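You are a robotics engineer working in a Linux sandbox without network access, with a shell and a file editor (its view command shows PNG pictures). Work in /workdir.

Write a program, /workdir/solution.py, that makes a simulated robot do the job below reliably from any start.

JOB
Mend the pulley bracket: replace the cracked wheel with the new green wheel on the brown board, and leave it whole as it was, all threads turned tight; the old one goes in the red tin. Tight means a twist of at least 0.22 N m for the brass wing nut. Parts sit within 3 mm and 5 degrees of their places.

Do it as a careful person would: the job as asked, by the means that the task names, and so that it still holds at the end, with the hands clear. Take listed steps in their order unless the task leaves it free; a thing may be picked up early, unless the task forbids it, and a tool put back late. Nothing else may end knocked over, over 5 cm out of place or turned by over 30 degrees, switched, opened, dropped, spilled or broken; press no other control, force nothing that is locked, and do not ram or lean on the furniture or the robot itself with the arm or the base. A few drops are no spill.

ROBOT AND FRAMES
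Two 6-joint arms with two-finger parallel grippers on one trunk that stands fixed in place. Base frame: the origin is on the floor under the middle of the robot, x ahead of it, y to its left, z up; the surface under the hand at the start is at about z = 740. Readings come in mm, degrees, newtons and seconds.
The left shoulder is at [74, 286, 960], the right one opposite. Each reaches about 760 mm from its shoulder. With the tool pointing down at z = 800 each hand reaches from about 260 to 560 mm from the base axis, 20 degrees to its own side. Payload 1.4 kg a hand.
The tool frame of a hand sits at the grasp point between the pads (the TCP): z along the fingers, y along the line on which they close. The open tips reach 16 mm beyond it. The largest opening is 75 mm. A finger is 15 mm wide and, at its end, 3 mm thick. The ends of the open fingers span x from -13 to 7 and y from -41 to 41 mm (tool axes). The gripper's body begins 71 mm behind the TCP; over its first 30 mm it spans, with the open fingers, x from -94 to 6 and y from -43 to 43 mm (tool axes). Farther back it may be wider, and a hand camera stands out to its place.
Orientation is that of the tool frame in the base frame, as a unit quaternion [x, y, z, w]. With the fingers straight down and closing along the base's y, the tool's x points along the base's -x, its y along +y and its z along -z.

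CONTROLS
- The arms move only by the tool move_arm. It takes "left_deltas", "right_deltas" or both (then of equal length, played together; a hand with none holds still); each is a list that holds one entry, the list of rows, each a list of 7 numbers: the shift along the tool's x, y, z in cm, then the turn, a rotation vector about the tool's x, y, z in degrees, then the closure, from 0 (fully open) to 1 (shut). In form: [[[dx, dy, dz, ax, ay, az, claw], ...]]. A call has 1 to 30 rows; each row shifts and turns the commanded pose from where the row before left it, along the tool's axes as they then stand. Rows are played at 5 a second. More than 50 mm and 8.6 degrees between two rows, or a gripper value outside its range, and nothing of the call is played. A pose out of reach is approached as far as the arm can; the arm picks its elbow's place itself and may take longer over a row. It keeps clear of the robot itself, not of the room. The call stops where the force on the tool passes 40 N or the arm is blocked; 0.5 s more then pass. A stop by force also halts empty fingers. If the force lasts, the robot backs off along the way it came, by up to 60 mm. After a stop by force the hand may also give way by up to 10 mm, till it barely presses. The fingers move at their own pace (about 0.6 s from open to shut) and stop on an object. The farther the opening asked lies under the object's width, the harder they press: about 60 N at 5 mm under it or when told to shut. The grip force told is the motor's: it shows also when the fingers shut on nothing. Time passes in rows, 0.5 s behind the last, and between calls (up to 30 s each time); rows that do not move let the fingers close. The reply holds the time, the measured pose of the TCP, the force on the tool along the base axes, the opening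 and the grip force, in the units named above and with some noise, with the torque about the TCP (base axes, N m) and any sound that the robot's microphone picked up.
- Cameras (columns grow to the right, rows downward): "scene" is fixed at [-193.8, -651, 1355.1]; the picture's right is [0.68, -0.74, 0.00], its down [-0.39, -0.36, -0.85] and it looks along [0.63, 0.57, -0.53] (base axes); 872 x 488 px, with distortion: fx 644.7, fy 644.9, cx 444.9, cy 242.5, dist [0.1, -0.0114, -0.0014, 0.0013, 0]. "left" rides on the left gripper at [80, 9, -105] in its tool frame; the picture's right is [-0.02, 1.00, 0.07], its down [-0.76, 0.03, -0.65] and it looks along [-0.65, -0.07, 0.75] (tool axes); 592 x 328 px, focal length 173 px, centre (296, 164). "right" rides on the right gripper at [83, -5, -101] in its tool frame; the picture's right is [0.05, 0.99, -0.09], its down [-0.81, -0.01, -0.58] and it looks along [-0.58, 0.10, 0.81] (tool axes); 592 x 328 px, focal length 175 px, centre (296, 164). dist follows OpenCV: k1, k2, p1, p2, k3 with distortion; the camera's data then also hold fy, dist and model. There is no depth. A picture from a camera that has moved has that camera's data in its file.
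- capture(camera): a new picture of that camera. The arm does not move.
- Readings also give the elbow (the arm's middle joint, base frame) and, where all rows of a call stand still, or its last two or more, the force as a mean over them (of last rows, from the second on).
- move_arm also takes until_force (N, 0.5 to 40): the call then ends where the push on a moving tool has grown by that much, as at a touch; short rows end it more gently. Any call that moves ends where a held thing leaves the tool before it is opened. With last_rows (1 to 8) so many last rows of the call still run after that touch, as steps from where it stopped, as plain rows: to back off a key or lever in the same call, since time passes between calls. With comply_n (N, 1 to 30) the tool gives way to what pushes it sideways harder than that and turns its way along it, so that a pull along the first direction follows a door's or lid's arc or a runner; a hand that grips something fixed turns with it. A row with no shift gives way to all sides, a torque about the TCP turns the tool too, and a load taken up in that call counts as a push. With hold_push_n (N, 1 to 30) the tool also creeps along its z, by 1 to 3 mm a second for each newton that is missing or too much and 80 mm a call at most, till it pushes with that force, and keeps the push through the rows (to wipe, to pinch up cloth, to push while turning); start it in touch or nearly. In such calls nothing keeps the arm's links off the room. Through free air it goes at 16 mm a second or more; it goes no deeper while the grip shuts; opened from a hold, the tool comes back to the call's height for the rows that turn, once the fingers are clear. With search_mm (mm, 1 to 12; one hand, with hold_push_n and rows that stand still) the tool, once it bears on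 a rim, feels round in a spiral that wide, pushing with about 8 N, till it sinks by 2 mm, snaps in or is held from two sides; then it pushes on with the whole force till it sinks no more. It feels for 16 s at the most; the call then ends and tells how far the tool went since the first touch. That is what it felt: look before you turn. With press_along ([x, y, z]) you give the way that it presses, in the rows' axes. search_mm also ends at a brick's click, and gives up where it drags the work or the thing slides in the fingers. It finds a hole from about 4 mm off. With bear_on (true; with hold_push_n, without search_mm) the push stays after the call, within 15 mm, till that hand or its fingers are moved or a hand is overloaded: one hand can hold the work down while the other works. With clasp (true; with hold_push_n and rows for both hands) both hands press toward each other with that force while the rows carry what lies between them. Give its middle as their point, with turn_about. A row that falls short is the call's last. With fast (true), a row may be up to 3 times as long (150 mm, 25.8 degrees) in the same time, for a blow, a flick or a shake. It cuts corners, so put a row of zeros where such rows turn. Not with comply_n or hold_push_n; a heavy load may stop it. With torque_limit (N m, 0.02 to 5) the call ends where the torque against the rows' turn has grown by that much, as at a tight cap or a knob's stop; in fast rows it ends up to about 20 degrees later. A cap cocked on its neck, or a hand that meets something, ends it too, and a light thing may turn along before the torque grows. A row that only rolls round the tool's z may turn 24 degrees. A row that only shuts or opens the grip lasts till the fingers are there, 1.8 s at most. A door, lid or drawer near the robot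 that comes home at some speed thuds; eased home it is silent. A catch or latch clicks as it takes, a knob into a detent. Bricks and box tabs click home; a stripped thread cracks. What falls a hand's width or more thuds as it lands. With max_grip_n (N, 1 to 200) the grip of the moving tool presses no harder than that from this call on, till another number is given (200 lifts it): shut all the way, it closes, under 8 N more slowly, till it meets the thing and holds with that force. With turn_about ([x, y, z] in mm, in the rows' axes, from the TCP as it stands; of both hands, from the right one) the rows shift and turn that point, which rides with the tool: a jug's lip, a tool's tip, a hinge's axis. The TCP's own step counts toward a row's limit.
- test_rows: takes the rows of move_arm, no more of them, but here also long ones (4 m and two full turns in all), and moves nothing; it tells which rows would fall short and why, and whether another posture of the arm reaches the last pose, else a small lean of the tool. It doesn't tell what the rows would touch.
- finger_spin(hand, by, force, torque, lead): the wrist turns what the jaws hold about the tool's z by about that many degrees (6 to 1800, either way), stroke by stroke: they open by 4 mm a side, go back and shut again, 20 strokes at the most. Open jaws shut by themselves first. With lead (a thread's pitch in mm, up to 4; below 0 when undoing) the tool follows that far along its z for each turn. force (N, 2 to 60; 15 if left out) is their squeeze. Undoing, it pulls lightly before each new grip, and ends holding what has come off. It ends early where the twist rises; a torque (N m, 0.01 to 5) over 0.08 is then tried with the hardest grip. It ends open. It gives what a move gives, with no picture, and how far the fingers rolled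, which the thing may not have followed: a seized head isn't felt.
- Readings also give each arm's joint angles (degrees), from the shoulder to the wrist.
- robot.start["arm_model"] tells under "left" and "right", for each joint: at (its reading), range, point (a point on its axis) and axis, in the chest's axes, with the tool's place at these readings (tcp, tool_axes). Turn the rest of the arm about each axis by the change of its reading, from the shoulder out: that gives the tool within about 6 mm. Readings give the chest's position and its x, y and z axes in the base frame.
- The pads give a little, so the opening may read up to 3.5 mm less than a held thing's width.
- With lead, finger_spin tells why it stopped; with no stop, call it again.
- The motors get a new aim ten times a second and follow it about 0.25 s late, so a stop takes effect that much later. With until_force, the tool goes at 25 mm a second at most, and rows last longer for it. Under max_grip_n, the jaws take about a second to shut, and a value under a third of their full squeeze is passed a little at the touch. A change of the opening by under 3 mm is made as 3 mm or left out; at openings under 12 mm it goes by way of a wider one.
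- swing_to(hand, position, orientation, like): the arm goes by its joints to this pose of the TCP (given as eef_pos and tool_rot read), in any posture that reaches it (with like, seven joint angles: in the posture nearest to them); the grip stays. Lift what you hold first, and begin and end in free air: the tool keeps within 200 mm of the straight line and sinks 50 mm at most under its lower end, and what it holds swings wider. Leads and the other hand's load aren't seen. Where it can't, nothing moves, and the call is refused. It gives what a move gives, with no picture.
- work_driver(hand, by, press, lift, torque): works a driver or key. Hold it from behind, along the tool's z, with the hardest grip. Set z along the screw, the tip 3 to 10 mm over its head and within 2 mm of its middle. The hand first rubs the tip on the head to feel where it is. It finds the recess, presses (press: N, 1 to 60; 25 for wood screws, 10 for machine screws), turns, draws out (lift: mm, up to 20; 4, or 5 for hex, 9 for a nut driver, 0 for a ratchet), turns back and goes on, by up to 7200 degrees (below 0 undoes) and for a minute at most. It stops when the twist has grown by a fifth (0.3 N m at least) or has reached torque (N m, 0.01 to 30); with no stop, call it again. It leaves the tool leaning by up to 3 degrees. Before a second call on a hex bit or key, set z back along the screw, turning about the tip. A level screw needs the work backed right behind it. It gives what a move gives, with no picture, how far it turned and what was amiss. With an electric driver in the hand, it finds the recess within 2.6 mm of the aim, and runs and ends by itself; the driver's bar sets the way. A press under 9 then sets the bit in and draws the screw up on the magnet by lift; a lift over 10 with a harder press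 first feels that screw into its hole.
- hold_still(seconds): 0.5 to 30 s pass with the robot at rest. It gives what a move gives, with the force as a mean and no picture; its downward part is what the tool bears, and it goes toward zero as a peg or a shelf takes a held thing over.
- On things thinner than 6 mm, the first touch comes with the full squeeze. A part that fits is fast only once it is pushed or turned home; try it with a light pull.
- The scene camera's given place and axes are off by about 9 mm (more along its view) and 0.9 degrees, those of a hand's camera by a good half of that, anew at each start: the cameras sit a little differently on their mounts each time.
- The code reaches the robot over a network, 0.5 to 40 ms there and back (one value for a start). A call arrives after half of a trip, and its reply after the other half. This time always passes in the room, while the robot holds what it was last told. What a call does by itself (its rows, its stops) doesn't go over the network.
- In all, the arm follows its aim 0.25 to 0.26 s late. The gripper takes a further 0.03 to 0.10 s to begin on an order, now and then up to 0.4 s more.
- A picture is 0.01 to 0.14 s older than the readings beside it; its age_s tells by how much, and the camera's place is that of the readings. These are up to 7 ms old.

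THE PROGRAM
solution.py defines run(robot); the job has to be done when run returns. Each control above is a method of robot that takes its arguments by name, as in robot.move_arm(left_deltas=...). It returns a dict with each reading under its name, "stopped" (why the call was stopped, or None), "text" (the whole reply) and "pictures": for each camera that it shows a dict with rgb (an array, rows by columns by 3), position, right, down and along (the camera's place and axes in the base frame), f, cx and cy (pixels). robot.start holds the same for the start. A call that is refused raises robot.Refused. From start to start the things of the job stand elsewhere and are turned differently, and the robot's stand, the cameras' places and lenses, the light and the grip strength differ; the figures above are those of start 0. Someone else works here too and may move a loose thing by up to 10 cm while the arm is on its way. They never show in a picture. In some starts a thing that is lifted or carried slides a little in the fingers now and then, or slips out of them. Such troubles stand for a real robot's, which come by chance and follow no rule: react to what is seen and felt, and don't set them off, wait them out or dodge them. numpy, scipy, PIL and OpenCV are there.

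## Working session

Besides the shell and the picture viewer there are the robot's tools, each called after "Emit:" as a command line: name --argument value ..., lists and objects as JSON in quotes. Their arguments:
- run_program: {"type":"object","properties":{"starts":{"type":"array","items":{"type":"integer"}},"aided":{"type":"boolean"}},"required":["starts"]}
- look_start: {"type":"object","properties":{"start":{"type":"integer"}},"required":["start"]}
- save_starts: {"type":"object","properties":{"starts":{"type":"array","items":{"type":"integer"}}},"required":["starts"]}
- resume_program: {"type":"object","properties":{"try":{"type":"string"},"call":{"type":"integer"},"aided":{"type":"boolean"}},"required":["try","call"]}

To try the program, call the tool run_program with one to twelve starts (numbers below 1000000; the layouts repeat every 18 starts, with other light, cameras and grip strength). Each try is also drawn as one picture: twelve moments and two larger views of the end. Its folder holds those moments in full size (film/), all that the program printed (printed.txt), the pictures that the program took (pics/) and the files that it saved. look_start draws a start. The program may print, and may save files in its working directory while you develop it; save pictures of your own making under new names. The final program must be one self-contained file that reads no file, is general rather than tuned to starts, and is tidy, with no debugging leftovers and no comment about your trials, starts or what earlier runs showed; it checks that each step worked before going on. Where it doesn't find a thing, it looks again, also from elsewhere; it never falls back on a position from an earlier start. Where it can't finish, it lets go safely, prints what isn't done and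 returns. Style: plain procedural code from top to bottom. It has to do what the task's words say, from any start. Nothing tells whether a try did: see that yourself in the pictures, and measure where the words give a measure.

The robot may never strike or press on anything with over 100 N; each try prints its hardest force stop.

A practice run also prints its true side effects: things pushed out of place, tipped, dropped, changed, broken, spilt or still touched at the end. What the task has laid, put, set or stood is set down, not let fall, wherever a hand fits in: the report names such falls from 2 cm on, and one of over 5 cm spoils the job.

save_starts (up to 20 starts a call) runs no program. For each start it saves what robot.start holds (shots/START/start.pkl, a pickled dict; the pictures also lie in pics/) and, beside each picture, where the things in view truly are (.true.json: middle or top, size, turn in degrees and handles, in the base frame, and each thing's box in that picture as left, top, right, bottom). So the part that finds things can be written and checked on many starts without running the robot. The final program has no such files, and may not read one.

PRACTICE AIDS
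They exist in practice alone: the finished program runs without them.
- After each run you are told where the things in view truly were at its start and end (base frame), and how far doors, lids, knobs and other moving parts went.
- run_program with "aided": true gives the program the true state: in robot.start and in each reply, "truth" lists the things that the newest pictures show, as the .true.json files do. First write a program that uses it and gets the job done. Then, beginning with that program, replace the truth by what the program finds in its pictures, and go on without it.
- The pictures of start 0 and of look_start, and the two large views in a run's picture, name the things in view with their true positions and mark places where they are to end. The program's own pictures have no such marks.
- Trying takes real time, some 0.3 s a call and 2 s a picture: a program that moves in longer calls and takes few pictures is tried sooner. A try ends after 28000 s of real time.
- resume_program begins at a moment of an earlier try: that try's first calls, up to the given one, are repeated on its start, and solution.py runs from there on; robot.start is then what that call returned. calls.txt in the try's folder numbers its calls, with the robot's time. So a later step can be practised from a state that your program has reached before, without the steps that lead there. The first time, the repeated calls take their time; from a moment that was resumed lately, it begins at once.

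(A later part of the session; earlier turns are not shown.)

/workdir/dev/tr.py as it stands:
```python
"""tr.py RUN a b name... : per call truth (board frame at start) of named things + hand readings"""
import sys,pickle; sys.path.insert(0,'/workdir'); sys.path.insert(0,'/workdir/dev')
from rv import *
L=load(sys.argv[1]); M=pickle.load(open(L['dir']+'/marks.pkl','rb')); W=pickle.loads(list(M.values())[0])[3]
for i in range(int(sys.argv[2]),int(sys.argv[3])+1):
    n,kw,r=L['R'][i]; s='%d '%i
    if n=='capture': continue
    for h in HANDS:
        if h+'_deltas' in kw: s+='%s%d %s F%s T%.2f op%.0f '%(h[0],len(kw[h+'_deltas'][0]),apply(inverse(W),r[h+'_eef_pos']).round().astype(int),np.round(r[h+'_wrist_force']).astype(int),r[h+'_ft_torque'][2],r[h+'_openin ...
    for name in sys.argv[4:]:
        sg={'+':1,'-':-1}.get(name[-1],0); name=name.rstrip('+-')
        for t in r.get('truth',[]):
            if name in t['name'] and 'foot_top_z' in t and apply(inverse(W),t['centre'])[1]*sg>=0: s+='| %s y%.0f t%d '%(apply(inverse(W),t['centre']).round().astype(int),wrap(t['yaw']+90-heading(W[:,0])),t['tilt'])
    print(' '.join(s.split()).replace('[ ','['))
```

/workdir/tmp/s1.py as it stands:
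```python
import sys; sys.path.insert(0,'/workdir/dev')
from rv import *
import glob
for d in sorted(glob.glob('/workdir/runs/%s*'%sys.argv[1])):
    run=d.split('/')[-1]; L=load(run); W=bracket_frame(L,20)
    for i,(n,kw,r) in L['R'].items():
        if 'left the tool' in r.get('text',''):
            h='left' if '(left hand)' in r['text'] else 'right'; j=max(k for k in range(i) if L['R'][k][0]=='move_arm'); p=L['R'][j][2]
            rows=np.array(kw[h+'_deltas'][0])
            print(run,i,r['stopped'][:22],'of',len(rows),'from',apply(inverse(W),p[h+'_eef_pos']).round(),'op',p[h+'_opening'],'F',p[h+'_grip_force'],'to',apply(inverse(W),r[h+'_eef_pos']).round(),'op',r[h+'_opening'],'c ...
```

Emit:
run_program --starts '[38,39,44,48,72,73,74,75,76,77,78,79]' --aided true

```text
start 38: the program ran to its end; ended at 817 s after 611 calls; force stops 0; side effects: none; picture: runs/024_start38/film.png
truly, at the start (base frame, mm): green wheel middle [538.0, 77.0, 756.0], turned -92.0 degrees; green wheel middle [536.0, 11.0, 756.0], turned -92.0 degrees; green wheel middle [477.0, -321.0, 750.0], turned 142.0 degrees; green wheel middle [532.0, -121.0, 756.0], turned -92.0 degrees; keeper bar middle [535.0, -22.0, 769.0], turned -92.0 degrees; brass wing nut middle [539.0, 133.0, 783.0], turned -92.0 degrees; thread cap middle [539.0, 133.0, 806.0], turned -92.0 degrees; brass wing nut middle [531.0, -177.0, 783.0], turned -92.0 degrees; thread cap middle [531.0, -177.0, 806.0], turned -92.0 degrees; cracked wheel middle [534.0, -55.0, 756.0], turned -92.0 degrees; red tin top [515.0, 335.0, 746.0], turned 32.0 degrees; hall door lever middle [295.0, -774.0, 1014.0], turned to -0.0 degrees (shut 0.0, open 40.0); washing line bracket middle [535.0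, -22.0, 777.0], turned -92.0 degrees; brown board middle [495.0, -21.0, 741.0], turned -92.0 degrees; red tin middle [515.0, 335.0, 757.0], turned 32.0 degrees; hall door middle [6.0, -767.0, 993.0], turned to 0.0 degrees (shut 0.0, open 100.0)
truly, at the end (base frame, mm): green wheel middle [538.0, 77.0, 756.0], turned -92.0 degrees; green wheel middle [536.0, 11.0, 756.0], turned -92.0 degrees; green wheel middle [533.0, -55.0, 756.0], turned 172.0 degrees; green wheel middle [531.0, -121.0, 756.0], turned -92.0 degrees; keeper bar middle [535.0, -22.0, 769.0], turned -92.0 degrees; brass wing nut middle [540.0, 133.0, 783.0], turned 160.0 degrees; thread cap middle [540.0, 133.0, 806.0], turned -110.0 degrees; brass wing nut middle [530.0, -177.0, 783.0], turned 15.0 degrees; thread cap middle [530.0, -177.0, 806.0], turned -73.0 degrees; cracked wheel middle [513.0, 335.0, 754.0], turned -75.0 degrees; red tin top [515.0, 335.0, 746.0], turned 32.0 degrees; red tin middle [515.0, 335.0, 757.0], turned 32.0 degrees; washing line bracket middle [535.0, -22.0, 777.0], turned -92.0 degrees; brown board middle [495.0, -21.0, 741.0], turned -92.0 degrees; pulley bracket leaflet middle [732.0, 28.0, 866.0], turned -92.0 degrees
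truly, parts that move: hall door lever turns from 0 (shut) to 40 (open) degrees: -0 at the start, -0 to -0 on the way, -0 at the end; hall door turns from 0 (shut) to 100 (open) degrees: 0 at the start, 0 to 0 on the way, 0 at the end

start 39: the program ran to its end; ended at 516 s after 341 calls; force stops 0; side effects: none; picture: runs/024_start39/film.png
truly, at the start (base frame, mm): green wheel middle [508.0, 112.0, 754.0], turned -92.0 degrees; green wheel middle [506.0, 46.0, 754.0], turned -92.0 degrees; green wheel middle [382.0, -280.0, 748.0], turned 59.0 degrees; green wheel middle [502.0, -86.0, 754.0], turned -92.0 degrees; keeper bar middle [505.0, 13.0, 767.0], turned -92.0 degrees; brass wing nut middle [510.0, 168.0, 781.0], turned -92.0 degrees; thread cap middle [510.0, 168.0, 804.0], turned -92.0 degrees; brass wing nut middle [500.0, -142.0, 781.0], turned -92.0 degrees; thread cap middle [500.0, -142.0, 804.0], turned -92.0 degrees; cracked wheel middle [504.0, -20.0, 754.0], turned -92.0 degrees; red tin top [470.0, 347.0, 744.0], turned 0.0 degrees; red tin middle [470.0, 347.0, 755.0], turned 0.0 degrees; hall door middle [-26.0, -730.0, 991.0], turned to 0.0 degrees (shut 0.0, open 100.0)
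truly, at the end (base frame, mm): green wheel middle [485.0, 106.0, 755.0], turned -102.0 degrees; green wheel middle [477.0, 41.0, 757.0], turned -97.0 degrees; green wheel middle [343.0, -278.0, 748.0], turned 56.0 degrees; green wheel middle [460.0, -90.0, 759.0], turned -104.0 degrees; keeper bar middle [473.0, 9.0, 771.0], turned -97.0 degrees; brass wing nut middle [371.0, 153.0, 750.0], turned 154.0 degrees; thread cap middle [388.0, 215.0, 748.0], turned -107.0 degrees; brass wing nut middle [350.0, -118.0, 750.0], turned 23.0 degrees; thread cap middle [356.0, -180.0, 748.0], turned -73.0 degrees; cracked wheel middle [469.0, -25.0, 758.0], turned -97.0 degrees; red tin middle [462.0, 344.0, 755.0], turned -3.0 degrees; washing line bracket middle [473.0, 8.0, 778.0], turned -97.0 degrees; brown board middle [440.0, 12.0, 739.0], turned -95.0 degrees; pulley bracket leaflet middle [710.0, 22.0, 864.0], turned -92.0 degrees
truly, parts that move: hall door turns from 0 (shut) to 100 (open) degrees: 0 at the start, 0 to 0 on the way, 0 at the end
Gave up because the fingers missed the bar.
Not done: lift the keeper bar off, put the cracked wheel in the tin, fit the new wheel, put the keeper bar back, tighten the right nut, tighten the left nut, push the right cap on, push the left cap on

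start 44: the program ran to its end; ended at 733 s after 535 calls; force stops 0; side effects: none; picture: runs/024_start44/film.png
truly, at the start (base frame, mm): green wheel middle [455.0, 168.0, 768.0], turned -87.0 degrees; green wheel middle [458.0, 102.0, 768.0], turned -87.0 degrees; green wheel middle [479.0, -275.0, 762.0], turned 173.0 degrees; green wheel middle [464.0, -30.0, 768.0], turned -87.0 degrees; keeper bar middle [460.0, 69.0, 781.0], turned -87.0 degrees; brass wing nut middle [453.0, 224.0, 795.0], turned -87.0 degrees; thread cap middle [453.0, 224.0, 818.0], turned -87.0 degrees; brass wing nut middle [467.0, -86.0, 795.0], turned -87.0 degrees; thread cap middle [467.0, -86.0, 818.0], turned -87.0 degrees; cracked wheel middle [461.0, 36.0, 768.0], turned -87.0 degrees; red tin top [398.0, 396.0, 758.0], turned 101.0 degrees; hall door lever middle [274.0, -699.0, 1026.0], turned to -0.0 degrees (shut 0.0, open 40.0); washing line bracket middle [460.0, 69.0, 789.0], turned -87.0 degrees; brown board middle [420.0, 67.0, 753.0], turned -87.0 degrees; red tin middle [398.0, 396.0, 769.0], turned 101.0 degrees; hall door middle [-14.0, -712.0, 1005.0], turned to 0.0 degrees (shut 0.0, open 100.0)
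truly, at the end (base frame, mm): green wheel middle [456.0, 167.0, 768.0], turned -88.0 degrees; green wheel middle [458.0, 102.0, 768.0], turned -88.0 degrees; green wheel middle [461.0, 35.0, 768.0], turned -151.0 degrees; green wheel middle [464.0, -30.0, 768.0], turned -88.0 degrees; keeper bar middle [461.0, 69.0, 781.0], turned -88.0 degrees; brass wing nut middle [453.0, 223.0, 795.0], turned 166.0 degrees; thread cap middle [453.0, 223.0, 818.0], turned -102.0 degrees; brass wing nut middle [467.0, -86.0, 795.0], turned 27.0 degrees; thread cap middle [467.0, -86.0, 818.0], turned -62.0 degrees; cracked wheel middle [396.0, 393.0, 766.0], turned -43.0 degrees; red tin top [398.0, 396.0, 758.0], turned 101.0 degrees; red tin middle [398.0, 396.0, 769.0], turned 101.0 degrees; washing line bracket middle [460.0, 69.0, 789.0], turned -88.0 degrees; brown board middle [420.0, 67.0, 753.0], turned -87.0 degrees; pulley bracket leaflet middle [665.0, 93.0, 878.0], turned -93.0 degrees
truly, parts that move: hall door lever turns from 0 (shut) to 40 (open) degrees: -0 at the start, -0 to -0 on the way, -0 at the end; hall door turns from 0 (shut) to 100 (open) degrees: 0 at the start, 0 to 0 on the way, 0 at the end

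start 48: the program ran to its end; ended at 712 s after 530 calls; force stops 0; side effects: none; picture: runs/024_start48/film.png
truly, at the start (base frame, mm): green wheel middle [487.0, 73.0, 760.0], turned -93.0 degrees; green wheel middle [483.0, 8.0, 760.0], turned -93.0 degrees; green wheel middle [437.0, -354.0, 754.0], turned 151.0 degrees; green wheel middle [477.0, -124.0, 760.0], turned -93.0 degrees; keeper bar middle [482.0, -25.0, 773.0], turned -93.0 degrees; brass wing nut middle [489.0, 129.0, 787.0], turned -93.0 degrees; thread cap middle [489.0, 129.0, 810.0], turned -93.0 degrees; brass wing nut middle [474.0, -180.0, 787.0], turned -93.0 degrees; thread cap middle [474.0, -180.0, 810.0], turned -93.0 degrees; cracked wheel middle [480.0, -58.0, 760.0], turned -93.0 degrees; red tin top [452.0, 310.0, 750.0], turned 161.0 degrees; red tin middle [452.0, 310.0, 761.0], turned 161.0 degrees; hall door middle [-63.0, -758.0, 997.0], turned to 0.0 degrees (shut 0.0, open 100.0)
truly, at the end (base frame, mm): green wheel middle [487.0, 73.0, 760.0], turned -93.0 degrees; green wheel middle [483.0, 8.0, 760.0], turned -93.0 degrees; green wheel middle [480.0, -58.0, 760.0], turned -170.0 degrees; green wheel middle [477.0, -124.0, 760.0], turned -93.0 degrees; keeper bar middle [482.0, -25.0, 773.0], turned -93.0 degrees; brass wing nut middle [490.0, 129.0, 787.0], turned 160.0 degrees; thread cap middle [490.0, 129.0, 810.0], turned -111.0 degrees; brass wing nut middle [474.0, -180.0, 787.0], turned 16.0 degrees; thread cap middle [474.0, -180.0, 810.0], turned -73.0 degrees; red tin middle [452.0, 310.0, 761.0], turned 161.0 degrees; washing line bracket middle [482.0, -25.0, 781.0], turned -93.0 degrees; brown board middle [442.0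, -24.0, 745.0], turned -93.0 degrees; pulley bracket leaflet middle [673.0, -63.0, 870.0], turned -95.0 degrees
truly, parts that move: hall door turns from 0 (shut) to 100 (open) degrees: 0 at the start, 0 to 0 on the way, 0 at the end

start 72: the program ran to its end; ended at 781 s after 578 calls; force stops 0; side effects: none; picture: runs/024_start72/film.png
truly, at the start (base frame, mm): green wheel middle [496.0, -67.0, 762.0], turned -96.0 degrees; green wheel middle [490.0, -133.0, 762.0], turned -96.0 degrees; green wheel middle [503.0, -438.0, 756.0], turned -116.0 degrees; green wheel middle [477.0, -264.0, 762.0], turned -96.0 degrees; keeper bar middle [487.0, -165.0, 775.0], turned -96.0 degrees; brass wing nut middle [502.0, -11.0, 789.0], turned -96.0 degrees; thread cap middle [502.0, -11.0, 812.0], turned -96.0 degrees; brass wing nut middle [471.0, -320.0, 789.0], turned -96.0 degrees; thread cap middle [471.0, -320.0, 812.0], turned -96.0 degrees; cracked wheel middle [483.0, -198.0, 762.0], turned -96.0 degrees; red tin top [483.0, 184.0, 752.0], turned 38.0 degrees; brown board middle [447.0, -161.0, 747.0], turned -96.0 degrees; washing line bracket middle [487.0, -165.0, 783.0], turned -96.0 degrees; red tin middle [483.0, 184.0, 763.0], turned 38.0 degrees; pulley bracket leaflet middle [692.0, -174.0, 872.0], turned -100.0 degrees
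truly, at the end (base frame, mm): green wheel middle [497.0, -67.0, 762.0], turned -96.0 degrees; green wheel middle [490.0, -132.0, 762.0], turned -96.0 degrees; green wheel middle [484.0, -198.0, 762.0], turned -91.0 degrees; green wheel middle [477.0, -264.0, 762.0], turned -96.0 degrees; keeper bar middle [488.0, -165.0, 775.0], turned -96.0 degrees; brass wing nut middle [503.0, -11.0, 789.0], turned 147.0 degrees; thread cap middle [503.0, -11.0, 812.0], turned -111.0 degrees; brass wing nut middle [471.0, -319.0, 789.0], turned -2.0 degrees; thread cap middle [471.0, -319.0, 812.0], turned -73.0 degrees; washing line bracket middle [487.0, -165.0, 783.0], turned -96.0 degrees; brown board middle [447.0, -161.0, 747.0], turned -96.0 degrees; pulley bracket leaflet middle [692.0, -174.0, 872.0], turned -100.0 degrees

start 73: the program ran to its end; ended at 744 s after 546 calls; force stops 0; side effects: none; picture: runs/024_start73/film.png
truly, at the start (base frame, mm): green wheel middle [528.0, -55.0, 756.0], turned -100.0 degrees; green wheel middle [516.0, -120.0, 756.0], turned -100.0 degrees; green wheel middle [499.0, -508.0, 750.0], turned -98.0 degrees; green wheel middle [492.0, -250.0, 756.0], turned -100.0 degrees; keeper bar middle [510.0, -152.0, 770.0], turned -100.0 degrees; brass wing nut middle [538.0, 0.0, 784.0], turned -100.0 degrees; thread cap middle [538.0, 0.0, 807.0], turned -100.0 degrees; brass wing nut middle [482.0, -305.0, 784.0], turned -100.0 degrees; thread cap middle [482.0, -305.0, 807.0], turned -100.0 degrees; cracked wheel middle [504.0, -185.0, 756.0], turned -100.0 degrees; red tin top [529.0, 200.0, 746.0], turned -166.0 degrees; brown board middle [470.0, -145.0, 741.0], turned -100.0 degrees; washing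 line bracket middle [510.0, -152.0, 777.0], turned -100.0 degrees; red tin middle [529.0, 200.0, 757.0], turned -166.0 degrees; pulley bracket leaflet middle [725.0, -137.0, 867.0], turned -106.0 degrees
truly, at the end (base frame, mm): green wheel middle [527.0, -55.0, 756.0], turned -100.0 degrees; green wheel middle [515.0, -120.0, 756.0], turned -100.0 degrees; green wheel middle [504.0, -184.0, 756.0], turned -58.0 degrees; green wheel middle [491.0, -250.0, 756.0], turned -100.0 degrees; keeper bar middle [510.0, -153.0, 770.0], turned -101.0 degrees; brass wing nut middle [537.0, 0.0, 784.0], turned 147.0 degrees; thread cap middle [537.0, 0.0, 807.0], turned -125.0 degrees; brass wing nut middle [481.0, -305.0, 784.0], turned -1.0 degrees; thread cap middle [481.0, -305.0, 807.0], turned -90.0 degrees; cracked wheel middle [530.0, 200.0, 754.0], turned -71.0 degrees; red tin top [529.0, 200.0, 746.0], turned -166.0 degrees; red tin middle [529.0, 200.0, 757.0], turned -166.0 degrees; washing line bracket middle [509.0, -152.0, 777.0], turned -100.0 degrees; brown board middle [470.0, -145.0, 741.0], turned -100.0 degrees; pulley bracket leaflet middle [725.0, -137.0, 867.0], turned -106.0 degrees
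truly, parts that move: hall door lever turns from 0 (shut) to 40 (open) degrees: -0 at the start, -0 to -0 on the way, -0 at the end

start 74: the program ran to its end; ended at 738 s after 548 calls; force stops 0; side effects: none; picture: runs/024_start74/film.png
truly, at the start (base frame, mm): green wheel middle [538.0, 77.0, 756.0], turned -92.0 degrees; green wheel middle [536.0, 11.0, 756.0], turned -92.0 degrees; green wheel middle [477.0, -321.0, 750.0], turned 142.0 degrees; green wheel middle [532.0, -121.0, 756.0], turned -92.0 degrees; keeper bar middle [535.0, -22.0, 769.0], turned -92.0 degrees; brass wing nut middle [539.0, 133.0, 783.0], turned -92.0 degrees; thread cap middle [539.0, 133.0, 806.0], turned -92.0 degrees; brass wing nut middle [531.0, -177.0, 783.0], turned -92.0 degrees; thread cap middle [531.0, -177.0, 806.0], turned -92.0 degrees; cracked wheel middle [534.0, -55.0, 756.0], turned -92.0 degrees; red tin top [515.0, 335.0, 746.0], turned 32.0 degrees; washing line bracket middle [535.0, -22.0, 777.0], turned -92.0 degrees; hall door lever middle [295.0, -774.0, 1014.0], turned to -0.0 degrees (shut 0.0, open 40.0); brown board middle [495.0, -21.0, 741.0], turned -92.0 degrees; red tin middle [515.0, 335.0, 757.0], turned 32.0 degrees; hall door middle [6.0, -767.0, 993.0], turned to 0.0 degrees (shut 0.0, open 100.0)
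truly, at the end (base frame, mm): green wheel middle [538.0, 77.0, 756.0], turned -92.0 degrees; green wheel middle [536.0, 11.0, 756.0], turned -92.0 degrees; green wheel middle [534.0, -55.0, 756.0], turned 172.0 degrees; green wheel middle [532.0, -121.0, 756.0], turned -92.0 degrees; keeper bar middle [536.0, -22.0, 769.0], turned -92.0 degrees; brass wing nut middle [540.0, 133.0, 783.0], turned 161.0 degrees; thread cap middle [540.0, 133.0, 806.0], turned -108.0 degrees; brass wing nut middle [531.0, -177.0, 783.0], turned 15.0 degrees; thread cap middle [531.0, -177.0, 806.0], turned -78.0 degrees; cracked wheel middle [514.0, 338.0, 754.0], turned -75.0 degrees; red tin top [516.0, 336.0, 746.0], turned 32.0 degrees; red tin middle [516.0, 336.0, 757.0], turned 32.0 degrees; washing line bracket middle [535.0, -22.0, 777.0], turned -92.0 degrees; brown board middle [495.0, -21.0, 741.0], turned -92.0 degrees; pulley bracket leaflet middle [732.0, 28.0, 866.0], turned -92.0 degrees
truly, parts that move: hall door lever turns from 0 (shut) to 40 (open) degrees: -0 at the start, -0 to -0 on the way, -0 at the end; hall door turns from 0 (shut) to 100 (open) degrees: 0 at the start, 0 to 0 on the way, 0 at the end

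start 75: the program ran to its end; ended at 744 s after 551 calls; force stops 0; side effects: none; picture: runs/024_start75/film.png
truly, at the start (base frame, mm): green wheel middle [508.0, 112.0, 754.0], turned -92.0 degrees; green wheel middle [506.0, 46.0, 754.0], turned -92.0 degrees; green wheel middle [382.0, -280.0, 748.0], turned 59.0 degrees; green wheel middle [502.0, -86.0, 754.0], turned -92.0 degrees; keeper bar middle [505.0, 13.0, 767.0], turned -92.0 degrees; brass wing nut middle [510.0, 168.0, 781.0], turned -92.0 degrees; thread cap middle [510.0, 168.0, 804.0], turned -92.0 degrees; brass wing nut middle [500.0, -142.0, 781.0], turned -92.0 degrees; thread cap middle [500.0, -142.0, 804.0], turned -92.0 degrees; cracked wheel middle [504.0, -20.0, 754.0], turned -92.0 degrees; red tin top [470.0, 347.0, 744.0], turned 0.0 degrees; red tin middle [470.0, 347.0, 755.0], turned 0.0 degrees; washing line bracket middle [505.0, 13.0, 775.0], turned -92.0 degrees; brown board middle [465.0, 14.0, 739.0], turned -92.0 degrees; pulley bracket leaflet middle [710.0, 22.0, 864.0], turned -92.0 degrees
truly, at the end (base frame, mm): green wheel middle [508.0, 112.0, 754.0], turned -92.0 degrees; green wheel middle [506.0, 46.0, 754.0], turned -92.0 degrees; green wheel middle [504.0, -20.0, 754.0], turned 90.0 degrees; green wheel middle [502.0, -86.0, 754.0], turned -92.0 degrees; keeper bar middle [506.0, 14.0, 767.0], turned -92.0 degrees; brass wing nut middle [510.0, 168.0, 781.0], turned 164.0 degrees; thread cap middle [510.0, 168.0, 804.0], turned -108.0 degrees; brass wing nut middle [500.0, -142.0, 781.0], turned 19.0 degrees; thread cap middle [500.0, -142.0, 804.0], turned -73.0 degrees; cracked wheel middle [466.0, 344.0, 752.0],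 turned -24.0 degrees; red tin middle [470.0, 347.0, 755.0], turned 0.0 degrees; washing line bracket middle [505.0, 13.0, 775.0], turned -92.0 degrees; brown board middle [465.0, 14.0, 739.0], turned -92.0 degrees; pulley bracket leaflet middle [710.0, 22.0, 864.0], turned -92.0 degrees
truly, parts that move: hall door lever turns from 0 (shut) to 40 (open) degrees: -0 at the start, -0 to -0 on the way, -0 at the end

start 76: the program ran to its end; ended at 745 s after 538 calls; force stops 0; side effects: none; picture: runs/024_start76/film.png
truly, at the start (base frame, mm): green wheel middle [536.0, 59.0, 770.0], turned -90.0 degrees; green wheel middle [536.0, -7.0, 770.0], turned -90.0 degrees; green wheel middle [473.0, -303.0, 764.0], turned -73.0 degrees; green wheel middle [536.0, -139.0, 770.0], turned -90.0 degrees; keeper bar middle [536.0, -40.0, 783.0], turned -90.0 degrees; brass wing nut middle [536.0, 115.0, 797.0], turned -90.0 degrees; thread cap middle [536.0, 115.0, 820.0], turned -90.0 degrees; brass wing nut middle [537.0, -195.0, 797.0], turned -90.0 degrees; thread cap middle [537.0, -195.0, 820.0], turned -90.0 degrees; cracked wheel middle [536.0, -73.0, 770.0], turned -90.0 degrees; red tin top [502.0, 318.0, 760.0], turned -158.0 degrees; hall door lever middle [319.0, -799.0, 1028.0], turned to -0.0 degrees (shut 0.0, open 40.0); brown board middle [496.0, -40.0, 755.0], turned -90.0 degrees; washing line bracket middle [536.0, -40.0, 791.0], turned -90.0 degrees; red tin middle [502.0, 318.0, 771.0], turned -158.0 degrees; hall door middle [31.0, -800.0, 1007.0], turned to 0.0 degrees (shut 0.0, open 100.0)
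truly, at the end (base frame, mm): green wheel middle [535.0, 59.0, 770.0], turned -90.0 degrees; green wheel middle [535.0, -7.0, 770.0], turned -90.0 degrees; green wheel middle [536.0, -72.0, 770.0], turned -45.0 degrees; green wheel middle [536.0, -139.0, 770.0], turned -90.0 degrees; keeper bar middle [536.0, -39.0, 783.0], turned -90.0 degrees; brass wing nut middle [535.0, 116.0, 797.0], turned 160.0 degrees; thread cap middle [535.0, 116.0, 820.0], turned -109.0 degrees; brass wing nut middle [536.0, -194.0, 797.0], turned 14.0 degrees; thread cap middle [536.0, -194.0, 820.0], turned -78.0 degrees; cracked wheel middle [502.0, 319.0, 768.0], turned -74.0 degrees; red tin middle [502.0, 318.0, 771.0], turned -158.0 degrees; washing line bracket middle [536.0, -39.0, 791.0], turned -90.0 degrees; brown board middle [496.0, -40.0, 755.0], turned -90.0 degrees; pulley bracket leaflet middle [740.0, -60.0, 880.0], turned -92.0 degrees
truly, parts that move: hall door lever turns from 0 (shut) to 40 (open) degrees: -0 at the start, -0 to -0 on the way, -0 at the end; hall door turns from 0 (shut) to 100 (open) degrees: 0 at the start, 0 to 0 on the way, 0 at the end

start 77: the program ran to its end; ended at 739 s after 545 calls; force stops 0; side effects: none; picture: runs/024_start77/film.png
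truly, at the start (base frame, mm): green wheel middle [510.0, 110.0, 766.0], turned -84.0 degrees; green wheel middle [517.0, 45.0, 766.0], turned -84.0 degrees; green wheel middle [525.0, -279.0, 760.0], turned -47.0 degrees; green wheel middle [530.0, -87.0, 766.0], turned -84.0 degrees; keeper bar middle [520.0, 12.0, 780.0], turned -84.0 degrees; brass wing nut middle [505.0, 166.0, 794.0], turned -84.0 degrees; thread cap middle [505.0, 166.0, 816.0], turned -84.0 degrees; brass wing nut middle [536.0, -143.0, 794.0], turned -84.0 degrees; thread cap middle [536.0, -143.0, 816.0], turned -84.0 degrees; cracked wheel middle [524.0, -21.0, 766.0], turned -84.0 degrees; red tin top [451.0, 342.0, 756.0], turned -95.0 degrees; hall door lever middle [377.0, -765.0, 1025.0], turned to -0.0 degrees (shut 0.0, open 40.0); red tin middle [451.0, 342.0, 767.0], turned -95.0 degrees; washing line bracket middle [520.0, 12.0, 787.0], turned -84.0 degrees; brown board middle [480.0, 8.0, 751.0], turned -84.0 degrees; hall door middle [90.0, -794.0, 1003.0], turned to 0.0 degrees (shut 0.0, open 100.0)
truly, at the end (base frame, mm): green wheel middle [510.0, 110.0, 766.0], turned -84.0 degrees; green wheel middle [517.0, 44.0, 766.0], turned -84.0 degrees; green wheel middle [523.0, -22.0, 766.0], turned -19.0 degrees; green wheel middle [530.0, -87.0, 766.0], turned -84.0 degrees; keeper bar middle [520.0, 11.0, 780.0], turned -84.0 degrees; brass wing nut middle [505.0, 166.0, 794.0], turned 163.0 degrees; thread cap middle [505.0, 166.0, 816.0], turned -106.0 degrees; brass wing nut middle [535.0, -143.0, 794.0], turned 17.0 degrees; thread cap middle [535.0, -143.0, 816.0], turned -72.0 degrees; cracked wheel middle [451.0, 342.0, 764.0], turned -56.0 degrees; red tin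 middle [451.0, 342.0, 767.0], turned -95.0 degrees; washing line bracket middle [520.0, 11.0, 787.0], turned -84.0 degrees; brown board middle [480.0, 8.0, 751.0], turned -84.0 degrees; pulley bracket leaflet middle [731.0, -17.0, 877.0], turned -78.0 degrees
truly, parts that move: hall door lever turns from 0 (shut) to 40 (open) degrees: -0 at the start, -0 to -0 on the way, -0 at the end; hall door turns from 0 (shut) to 100 (open) degrees: 0 at the start, 0 to 0 on the way, 0 at the end

start 78: the program ran to its end; ended at 781 s after 594 calls; force stops 0; side effects: none; picture: runs/024_start78/film.png
truly, at the start (base frame, mm): green wheel middle [420.0, 265.0, 768.0], turned -76.0 degrees; green wheel middle [436.0, 201.0, 768.0], turned -76.0 degrees; green wheel middle [587.0, -78.0, 760.0], turned 26.0 degrees; green wheel middle [467.0, 73.0, 768.0], turned -76.0 degrees; keeper bar middle [443.0, 169.0, 782.0], turned -76.0 degrees; brass wing nut middle [407.0, 320.0, 796.0], turned -76.0 degrees; thread cap middle [407.0, 320.0, 819.0], turned -76.0 degrees; brass wing nut middle [480.0, 18.0, 796.0], turned -76.0 degrees; thread cap middle [480.0, 18.0, 819.0], turned -76.0 degrees; cracked wheel middle [451.0, 137.0, 768.0], turned -76.0 degrees; red tin top [331.0, 521.0, 758.0], turned 64.0 degrees; red tin middle [331.0, 521.0, 769.0], turned 64.0 degrees; hall door lever middle [409.0, -620.0, 1027.0], turned to -0.0 degrees (shut 0.0, open 40.0); washing line bracket middle [443.0, 169.0, 789.0], turned -76.0 degrees; brown board middle [404.0, 160.0, 753.0], turned -76.0 degrees; hall door middle [128.0, -688.0, 1005.0], turned to 0.0 degrees (shut 0.0, open 100.0)
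truly, at the end (base frame, mm): green wheel middle [420.0, 265.0, 768.0], turned -77.0 degrees; green wheel middle [436.0, 201.0, 768.0], turned -77.0 degrees; green wheel middle [451.0, 137.0, 768.0], turned 61.0 degrees; green wheel middle [466.0, 73.0, 768.0], turned -77.0 degrees; keeper bar middle [444.0, 169.0, 782.0], turned -77.0 degrees; brass wing nut middle [407.0, 320.0, 796.0], turned -177.0 degrees; thread cap middle [407.0, 320.0, 819.0], turned -86.0 degrees; brass wing nut middle [479.0, 18.0, 796.0], turned 35.0 degrees; thread cap middle [479.0, 18.0, 819.0], turned -53.0 degrees; cracked wheel middle [328.0, 521.0, 766.0], turned -42.0 degrees; red tin top [331.0, 521.0, 758.0], turned 64.0 degrees; red tin middle [331.0, 521.0, 769.0], turned 64.0 degrees; washing line bracket middle [443.0, 169.0, 789.0], turned -77.0 degrees; brown board middle [404.0, 160.0, 753.0], turned -76.0 degrees; pulley bracket leaflet middle [631.0, 218.0, 879.0], turned -75.0 degrees
truly, parts that move: hall door lever turns from 0 (shut) to 40 (open) degrees: -0 at the start, -0 to -0 on the way, -0 at the end; hall door turns from 0 (shut) to 100 (open) degrees: 0 at the start, 0 to 0 on the way, 0 at the end

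start 79: the program ran to its end; ended at 734 s after 551 calls; force stops 0; side effects: none; picture: runs/024_start79/film.png
truly, at the start (base frame, mm): green wheel middle [469.0, 52.0, 760.0], turned -92.0 degrees; green wheel middle [466.0, -14.0, 760.0], turned -92.0 degrees; green wheel middle [494.0, -427.0, 754.0], turned -2.0 degrees; green wheel middle [461.0, -146.0, 760.0], turned -92.0 degrees; keeper bar middle [465.0, -47.0, 773.0], turned -92.0 degrees; brass wing nut middle [471.0, 108.0, 787.0], turned -92.0 degrees; thread cap middle [471.0, 108.0, 810.0], turned -92.0 degrees; brass wing nut middle [459.0, -202.0, 787.0], turned -92.0 degrees; thread cap middle [459.0, -202.0, 810.0], turned -92.0 degrees; cracked wheel middle [463.0, -80.0, 760.0], turned -92.0 degrees; red tin top [460.0, 314.0, 750.0], turned 90.0 degrees; washing line bracket middle [465.0, -47.0, 781.0], turned -92.0 degrees; brown board middle [425.0, -45.0, 745.0], turned -92.0 degrees; red tin middle [460.0, 314.0, 761.0], turned 90.0 degrees; pulley bracket leaflet middle [669.0, 8.0, 870.0], turned -94.0 degrees; hall door middle [-72.0, -786.0, 997.0], turned to 0.0 degrees (shut 0.0, open 100.0)
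truly, at the end (base frame, mm): green wheel middle [468.0, 52.0, 760.0], turned -92.0 degrees; green wheel middle [465.0, -14.0, 760.0], turned -92.0 degrees; green wheel middle [463.0, -79.0, 760.0], turned 43.0 degrees; green wheel middle [460.0, -146.0, 760.0], turned -92.0 degrees; keeper bar middle [465.0, -48.0, 773.0], turned -92.0 degrees; brass wing nut middle [470.0, 108.0, 787.0], turned 152.0 degrees; thread cap middle [470.0, 108.0, 810.0], turned -116.0 degrees; brass wing nut middle [458.0, -202.0, 787.0], turned 12.0 degrees; thread cap middle [458.0, -202.0, 810.0], turned -77.0 degrees; cracked wheel middle [458.0, 314.0, 758.0], turned -47.0 degrees; red tin middle [460.0, 314.0, 761.0], turned 90.0 degrees; washing line bracket middle [464.0, -47.0, 781.0], turned -92.0 degrees; brown board middle [425.0, -45.0, 745.0], turned -92.0 degrees; pulley bracket leaflet middle [669.0, 8.0, 870.0], turned -94.0 degrees
truly, parts that move: hall door turns from 0 (shut) to 100 (open) degrees: 0 at the start, 0 to 0 on the way, 0 at the end
```

```bash
cd /workdir && grep -a -n "=====" runs/024_start39/log.txt | cut -c1-80; n=$(grep -a -n "lift the keeper" runs/024_start39/log.txt | head -1 | cut -d: -f1); tail -n +$((n-8)) runs/024_start39/log.txt | sed -E 's/ +/ /g' | cut -c1-150 | head -90
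```

```text
1:[0 0s] ===== find the bracket
10:[12 14s] ===== pull the right cap off
48:[66 80s] ===== pull the left cap off
73:[105 122s] ===== undo the right nut
95:[146 210s] ===== undo the left nut
118:[188 304s] ===== keep the caps and nuts aside
126:[192 308s] ===== lift the keeper bar off
[188 304s] ===== keep the caps and nuts aside
[190 306s] look left 0.96 1248 [-0.02 -1.02 0.05 -0.13 -0.06 -0.2 ]
[190 306s] see left cap 1.00 25 [-108.4 198.8 -0. ] y-12 t0 err [0.1 0.2 0.5] 0 T0
[190 306s] see left nut 0.99 34 [-120.3 135. 0. ] y-111 t0 err [ 0.1 -0.2 0. ] 0 T0
[192 308s] look right 0.96 1276 [-0.8 1.5 -0.48 -0.03 -0.01 0.27]
[192 308s] see right cap 1.00 27 [-108. -197.8 -0. ] y20 t0 err [-0.3 -0.2 0.5] -0 T0
[192 308s] see right nut 0.95 37 [-119.5 -136.4 0. ] y118 t0 err [0.1 0.5 0. ] 0 T0
[192 308s] CHECKPOINT 192
[192 308s] ===== lift the keeper bar off
[192 308s] choose left bar 1 [(6.0, -89, 15)]
[192 308s] choose right bar 1 [(6.0, 90, 15)]
[194 311s] look left 0.97 793 [ 0.31 -0.42 0.35 -0.07 0.05 0.12]
[195 311s] look right 0.93 665 [ 0.1 0.64 0.55 0.19 0.14 -0.06]
[198 313s] look left 0.96 799 [-0.37 -0.32 0.04 0.04 0. 0.02]
[199 313s] look right 0.86 648 [ 0.27 -0.74 -0.05 -0.01 -0.07 -0.11]
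[201 315s] look left 0.95 717 [ 0.39 0.46 -0.32 -0.13 -0.05 0.06]
[201 315s] grip bar 21.40 0.97 [-0.1 0. 23.5] y-0 t0 err [-0.1 0. 0.5] 0 T0 [ -0.2 -130.3 -9.4]
[202 315s] look right 0.87 570 [-0.03 -0.59 0.01 0.06 -0.03 -0.03]
[202 315s] grip bar 21.40 0.95 [ 0. 0.1 23.5] y0 t0 err [0. 0.1 0.5] 0 T0 [ -0.1 131.8 -9.6]
[203 316s] push l 35.5>33.6 F-3.8 r 35.5>33.9 F-1.1
[204 317s] push l 38.5>36.2 F-4.2 r 38.5>36.6 F-2.4
[205 318s] push l 41.5>39.6 F-4.8 r 41.5>39.0 F-1.5
[206 319s] >> stopped in row 3 (left hand): the held thing left the tool; the commanded pose is now the measured one
[207 322s] !!TROUBLE the bar slipped out of the fingers
[211 327s] look right 0.22 117 [ -3.02 -11.1 -12.26 -0.92 1.73 0.68]
[211 327s] lay bar [-40.5 -2.2 24. ] y-3 t4 err [-7.9 3. -3. ] 2 T4
[213 329s] push r 12.6>27.7 F0.2
[214 330s] push r 10.6>26.2 F2.6
[215 331s] push r 8.6>25.6 F4.7
[219 333s] look right 0.25 126 [ -2.44 -14.21 -15.9 -0.88 1.68 0.63]
[219 333s] see bar 0.40 86 [-39.6 -3.2 -0. ] y-5 t0 err [ -6.7 1.9 -27. ] 0 T1
[221 336s] look right 0.29 246 [-7.55 1.52 -4.78 -0.82 4.77 -0.27]
[224 341s] look right 0.44 449 [ 9.71 -17.22 20.04 -2.51 0.93 0.57]
[227 345s] look left 0.34 324 [ 0.16 1.61 1.94 0.3 -0.22 -0.03]
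[227 345s] examine bar [-44. -4. 0.] -0.10 0 
[230 350s] look right 0.38 341 [ 9.63 -6.97 12.04 -1.69 -0.51 0.01]
[233 354s] look left 0.50 431 [22.99 -4.86 22.15 -0.45 5.34 2.33]
[236 358s] look right 0.55 385 [24.44 -6.5 9.3 1.34 -0.29 3.33]
[239 363s] look left 0.82 883 [22.1 0.78 -1.04 0.24 0.06 2.95]
[239 363s] patch bar [116. 192. 8.] 2.53
[241 366s] look left 0.61 741 [-1.01 8.51 -0.53 0.87 -0.09 2.4 ]
[243 368s] look left 0.59 609 [-5.12 0.41 -2.72 -0.72 0.56 -0.17]
[245 370s] look left 0.64 522 [-5.51 -2.59 1.41 0.23 0.37 -0.36]
[245 370s] examine bar [116. 192. 8.] 0.87 1209 [-0.8 1.1 23.4] y-0 t0 err [32.1 6.2 -3.6] 5 T1
[247 378s] choose left bar 1 [(5.6, -90, 15)]
[247 378s] choose right bar 1 [(6.0, 89, 15)]
[249 380s] look left 0.69 474 [ 9.38 1.2 1.6 0.45 -1.15 0.7 ]
[250 380s] look right 0.26 129 [26.36 7.77 12.97 -4.04 -1.52 2.15]
[250 380s] see bar 0.98 211 [-1. 1.4 23.7] y-0 t1 err [32. 6.5 -3.3] 5 T1
[250 380s] see bar 0.19 38 [-1.1 1.9 23.8] y-1 t2 err [31.9 7. -3.2] 4 T1
[250 380s] !!TROUBLE the bar is no longer where it was
[254 386s] look right 0.21 211 [ 4.32 -28.13 -17.7 0.16 7. 0.72]
[257 391s] look left 0.57 680 [10.98 -1.41 -4.36 0.67 0.16 -0.11]
[259 393s] look left 0.59 625 [-6.72 -6.6 3.2 1.45 0.91 0.4 ]
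[259 393s] examine bar [-1. 1. 0.] 0.69 753 [ 0.3 -0.7 21. ] y1 t2 err [33.1 4.2 -6. ] 6 T1
[259 393s] choose left bar 1 [(7.1, -89, 15)]
[259 393s] choose right bar 1 [(1.2, -269, 15)]
[261 404s] look left 0.44 304 [-2.1 0.01 -0.49 0.18 -0.24 -0.73]
[262 404s] look right 0.34 162 [25.98 6.1 12.51 -3.55 -1.92 1.81]
[262 404s] see bar 0.38 75 [ 1.7 -2.9 20.7] y2 t1 err [34.6 2.2 -6.3] 7 T1
[262 404s] see bar 0.15 31 [ 2. -0.3 21.1] y0 t2 err [34.8 4.6 -5.9] 6 T1
[264 406s] look left 0.55 391 [-4.37 5.55 -1.64 -4. 0.37 -1.67]
[265 406s] look right 0.18 126 [ 1.2 5.83 -6.46 -0.75 0.86 0.17]
[265 406s] see bar 0.74 63 [-4.2 -0.7 21.2] y-1 t1 err [28.6 4.4 -5.8] 4 T1
[265 406s] see bar 0.22 43 [-5.6 -1. 21.2] y-1 t1 err [27.2 4.1 -5.8] 4 T1
[269 412s] !!TROUBLE the fingers missed the bar
[273 418s] look right 0.28 278 [ 8.1 -30.55 -14.51 -0.78 10.31 0.23]
[275 420s] look right 0.25 304 [ 2.79 -2.42 6. -1.1 -0.68 1.35]
[278 425s] look left 0.52 577 [ 2.25 -0.1 2.45 2.24 -1.77 0.43]
[278 425s] examine bar [-4. -1. 0.] -0.10 0 
[281 429s] look right 0.35 312 [13.25 -6. 15.91 -1.87 0.82 0.53]
[284 433s] look left 0.59 511 [ 5.12 -1.51 1.56 1.04 -1.36 -0.16]
[284 433s] patch bar [48. 4. 8.] 0.90
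[287 438s] look right 0.15 175 [ -1.66 -7.62 -28.15 3.47 6.65 1.71]
[290 443s] look left 0.56 734 [-0.27 8.39 -7.72 1.52 1.09 1.63]
[292 445s] look left 0.52 647 [-0.88 -7. 6.61 1.02 -0.8 -0.06]
[292 445s] examine bar [48. 4. 8.] 0.84 275 [ 7.4 -2.8 10.4] y-0 t19 err [ 39. 2.2 -16.8] 5 T1
[292 445s] choose left bar 1 [(-4.5, -90, 15)]
[292 445s] choose right bar 1 [(-1.2, 89, 15)]
[294 451s] look left 0.33 262 [-1.09 -0.2 1.55 0.24 0.27 -0.08]
[295 451s] look right 0.30 151 [25.46 5.13 13.15 -2.96 -2.49 1.9 ]
[295 451s] see bar 0.62 43 [ 5. -3.4 10.4] y-0 t19 err [ 36.6 1.6 -16.8] 5 T1
[295 451s] see bar 0.08 7 [ 7.7 -2.9 10.4] y-0 t19 err [ 39.3 2.2 -16.9] 5 T1
[297 453s] look left 0.46 345 [-1.63 -5.56 12.28 1.53 -0.01 -0.81]
[298 453s] look right 0.16 83 [ 3.14 8.25 12.59 -1.31 -3.6 1.83]
[298 453s] see bar 0.43 12 [ 6.1 -2.8 10.3] y-2 t19 err [ 37.7 2.3 -16.9] 4 T1
[298 453s] see bar 0.06 5 [ 5.9 -3.2 10.3] y1 t19 err [ 37.5 1.8 -16.9] 6 T1
[301 457s] !!TROUBLE the fingers missed the bar
[305 463s] look right 0.25 254 [ 4.35 -30.21 -20.44 1.45 7.73 1.81]
[307 465s] look right 0.25 333 [-4.34 -1.76 1.93 0.03 -2.69 1.2 ]
```

```bash
cd /workdir && for d in runs/024_*; do echo "== $d: $(grep -a TROUBLE $d/log.txt | sed -E 's/ [0-9]+s\] !!TROUBLE//' | tr '\n' ';' | cut -c1-300)"; grep -a "\] seat" $d/log.txt | sed -E 's/ +/ /g; s/\] \[.*//; s/^.*seat//' | tr '\n' ';'; echo; done
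```

```text
== runs/024_start38: [357 the right nut is no longer where it was;
 new wheel 0.98 [-0.3 -0.1 -0.1 -0.1 -0. 0. ; bar 0.99 [ 0.2 -0.1 -0.2 0.1 0. -0.3; bar 0.99 [ 0.3 -0. -0.1 -0. 0.1 -0.1;
== runs/024_start39: [207 the bar slipped out of the fingers;[250 the bar is no longer where it was;[269 the fingers missed the bar;[301 the fingers missed the bar;[321 the fingers missed the bar;[339 the fingers missed the bar;

== runs/024_start44: 
 new wheel 1.00 [-0.1 -0.1 0. 0. -0.1 -0. ; bar 0.99 [ 0.2 0.2 -0.1 -0.2 0.5 0. ; bar 0.99 [ 0.2 0.4 -0.3 0.1 0.6 0.1;
== runs/024_start48: 
 new wheel 0.98 [-0.2 0.2 0.1 -0.1 0. 0. ; bar 0.98 [ 0.1 0. 0.1 -0.2 0.1 -0. ; bar 1.00 [ 0.1 0.2 -0.2 -0. 0. 0. ;
== runs/024_start72: [499 the right cap is no longer where it was;
 new wheel 0.95 [ 0.4 0.3 -0.1 -0. -0.1 -0. ; bar 0.99 [ 0.3 0.6 -0.1 -0.2 0.3 -0.2; bar 0.99 [ 0.2 0.3 -0.1 0.1 0.8 -0.1;
== runs/024_start73: 
 new wheel 0.99 [ 0.3 0.4 -0.2 0. 0.1 0. ; bar 0.99 [ 0.1 0. 0.1 -0. 0. -0.3; bar 0.99 [ 0.1 0.1 -0.5 -0. 0. -0.1;
== runs/024_start74: 
 new wheel 0.97 [-0.4 0. -0.1 -0. -0.2 -0. ; bar 0.99 [ 0.4 -0.4 -0.3 -0.1 0. -0.2; bar 0.99 [ 0.4 0.1 -0.3 0. 0. 0. ;
== runs/024_start75: [177 a move was cut short;
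 new wheel 0.98 [ 0.3 0.4 -0.2 0. 0.1 0. ; bar 0.98 [ 0.4 0.8 0.1 -0.2 0.1 -0.2; bar 0.99 [ 0.3 0.7 -0. -0.1 0.1 0.1;
== runs/024_start76: 
 new wheel 0.99 [-0.1 0.4 0. -0. 0.1 -0. ; bar 0.99 [ 0.2 0.4 -0.1 -0.2 0. 0.2; bar 0.98 [-0.1 0.4 -0. -0.1 0.4 0.2;
== runs/024_start77: 
 new wheel 0.97 [-0.4 -0.3 -0.2 0.1 -0. -0. ; bar 0.99 [-0.2 -0.5 0.2 0.1 0.1 0.2; bar 0.98 [-0.4 -0.4 -0.5 0.1 0.5 0.2;
== runs/024_start78: 
 new wheel 0.89 [-0. -0.1 -0.1 -0. 0.1 0. ; bar 0.99 [ 0.3 0.2 -0. -0.2 0.1 -0.1; bar 0.99 [ 0.3 -0.1 0.1 -0.1 0. -0.1;
== runs/024_start79: 
 new wheel 0.98 [-0.1 0.4 0.1 -0.1 0.1 -0. ; bar 0.99 [ 0.2 -0.6 0. 0. -0. 0.1; bar 1.00 [ 0. -0.3 -0.1 0.1 0.2 0.2;
```

```bash
cd /workdir && awk -F'[][ ]' '$2>=168 && $2<=215' runs/024_start75/log.txt | grep -av "look " | sed -E 's/ +/ /g' | cut -c1-170 | head -24; python3 tmp/s1.py 024 | cut -c1-160 | head -20; python3 dev/tr.py 024_start39 203 213 keeper washing 2>&1 | cut -c1-150
```

```text
[168 280s] nut 0.93 [ 0. 155.1 39.1] y87 t0 err [1. 0.1 0.1] -1 T0 39.00 -104.38
[173 285s] grip left nut 14.80 0.89 [ -0.1 155.1 39. ] y-92 t0 err [ 0.9 0.1 -0. ] -0 T0 [ 0.4 0. -9.1]
[174 286s] push l 52.0>50.7 F-0.4
[175 287s] push l 55.0>52.5 F-0.3
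[177 291s] >> heard: thud | stopped in row 7 (left hand): the held thing left the tool; the commanded pose is now the measured one
[177 291s] !!TROUBLE a move was cut short
[183 298s] patch left nut [-118. 137. 7.] 1.09
[189 304s] examine left nut [-118. 137. 7.] 0.95 119 [-117.6 137.8 -0. ] y-86 t0 err [-0.1 0.5 -0. ] -1 T0
[189 304s] CHECKPOINT 189
[189 304s] ===== keep the caps and nuts aside
[191 311s] see left cap 1.00 26 [-108.3 199.4 -0. ] y-12 t0 err [0.2 0.8 0.5] 0 T0
[191 311s] see left nut 0.98 36 [-117.7 137.9 -0. ] y-85 t0 err [-0.2 0.6 -0. ] -0 T0
[193 312s] see right cap 1.00 31 [-108.7 -198.6 -0. ] y21 t0 err [0. 0. 0.5] -0 T0
[193 312s] see right nut 0.91 48 [-118.4 -135. 0. ] y121 t0 err [ 0.3 -0.1 0. ] -2 T0
[193 312s] CHECKPOINT 193
[193 312s] ===== lift the keeper bar off
[193 312s] choose left bar 1 [(6.0, -89, 15)]
[193 312s] choose right bar 1 [(6.0, 90, 15)]
[202 319s] grip bar 21.80 0.98 [-0.3 -0.4 23.5] y0 t0 err [-0.3 -0.4 0.5] -1 T0 [ 0.4 -132.2 -7.7]
[203 319s] grip bar 21.80 0.91 [-0.1 0.1 23.6] y0 t0 err [-0.1 0.1 0.6] -0 T0 [ -1. 132.4 -7.6]
[204 320s] push l 35.5>34.2 F-1.5 r 35.5>33.3 F0.5
[205 321s] push l 38.5>35.8 F-1.2 r 38.5>34.9 F-0.8
[206 322s] push l 41.5>39.2 F-2.2 r 41.5>37.9 F-0.9
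[210 326s] lay bar [-64.5 0.4 15.9] y0 t0 err [0.5 0.5 0.9] -0 T0
024_start39 206 stopped in row 3 (left of 8 from [ -1. 131.  50.] op 22.2 F 0.3 to [ -1. 131.  62.] op 0.0 claw 1.0 t 317.5 318.9
024_start75 177 stopped in row 7 (left of 10 from [ -4. 153. 104.] op 14.8 F 35.2 to [-123.  132.   93.] op 0.0 claw 1.0 t 288.7 290.6
203 l1 [-1 131 44] F[0 0 -1] T0.08 op21 r1 [-2 -128 47] F[-1 -1 -2] T-0.02 op21 | [0 0 27] y-0 t0 | [-1 0 35] y-0 t0
204 l1 [-1 131 46] F[4 -1 -1] T0.06 op21 r1 [-2 -128 50] F[0 0 -3] T0.01 op21 | [-1 0 29] y-0 t0 | [-1 0 35] y-0 t0
205 l1 [-1 131 50] F[5 -1 -2] T-0.02 op22 r1 [-3 -128 52] F[1 0 -2] T0.04 op21 | [-1 -1 30] y-0 t1 | [-1 0 35] y-0 t0
206 l8 [-1 131 62] F[2 0 0] T-0.03 op0 r8 [-3 -128 63] F[1 0 -1] T-0.01 op21 | [-2 -1 36] y-0 t3 | [-1 0 35] y-0 t0
207 l12 [-66 130 35] F[-1 1 0] T0.03 op0 r12 [-51 -130 49] F[1 -3 20] T-0.51 op22 | [-33 -5 31] y-5 t4 | [-32 -6 38] y-5 t1
208 l2 [-66 130 35] F[0 0 1] T0.02 op0 r2 [-51 -130 49] F[2 -3 21] T-0.52 op22 | [-33 -5 31] y-5 t4 | [-32 -6 38] y-5 t1
209 l4 [-66 130 59] F[-1 0 0] T-0.03 op0 | [-33 -5 31] y-5 t4 | [-32 -6 38] y-5 t1
210 r12 [-52 -129 49] F[1 -2 17] T-0.51 op22 | [-33 -5 31] y-5 t4 | [-32 -6 38] y-5 t1
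212 r3 [-54 -131 44] F[0 -4 28] T-0.48 op22 | [-33 -5 31] y-5 t2 | [-32 -6 38] y-5 t1
213 r1 [-54 -131 41] F[0 -4 28] T-0.46 op22 | [-33 -5 31] y-5 t2 | [-32 -6 38] y-5 t1
```

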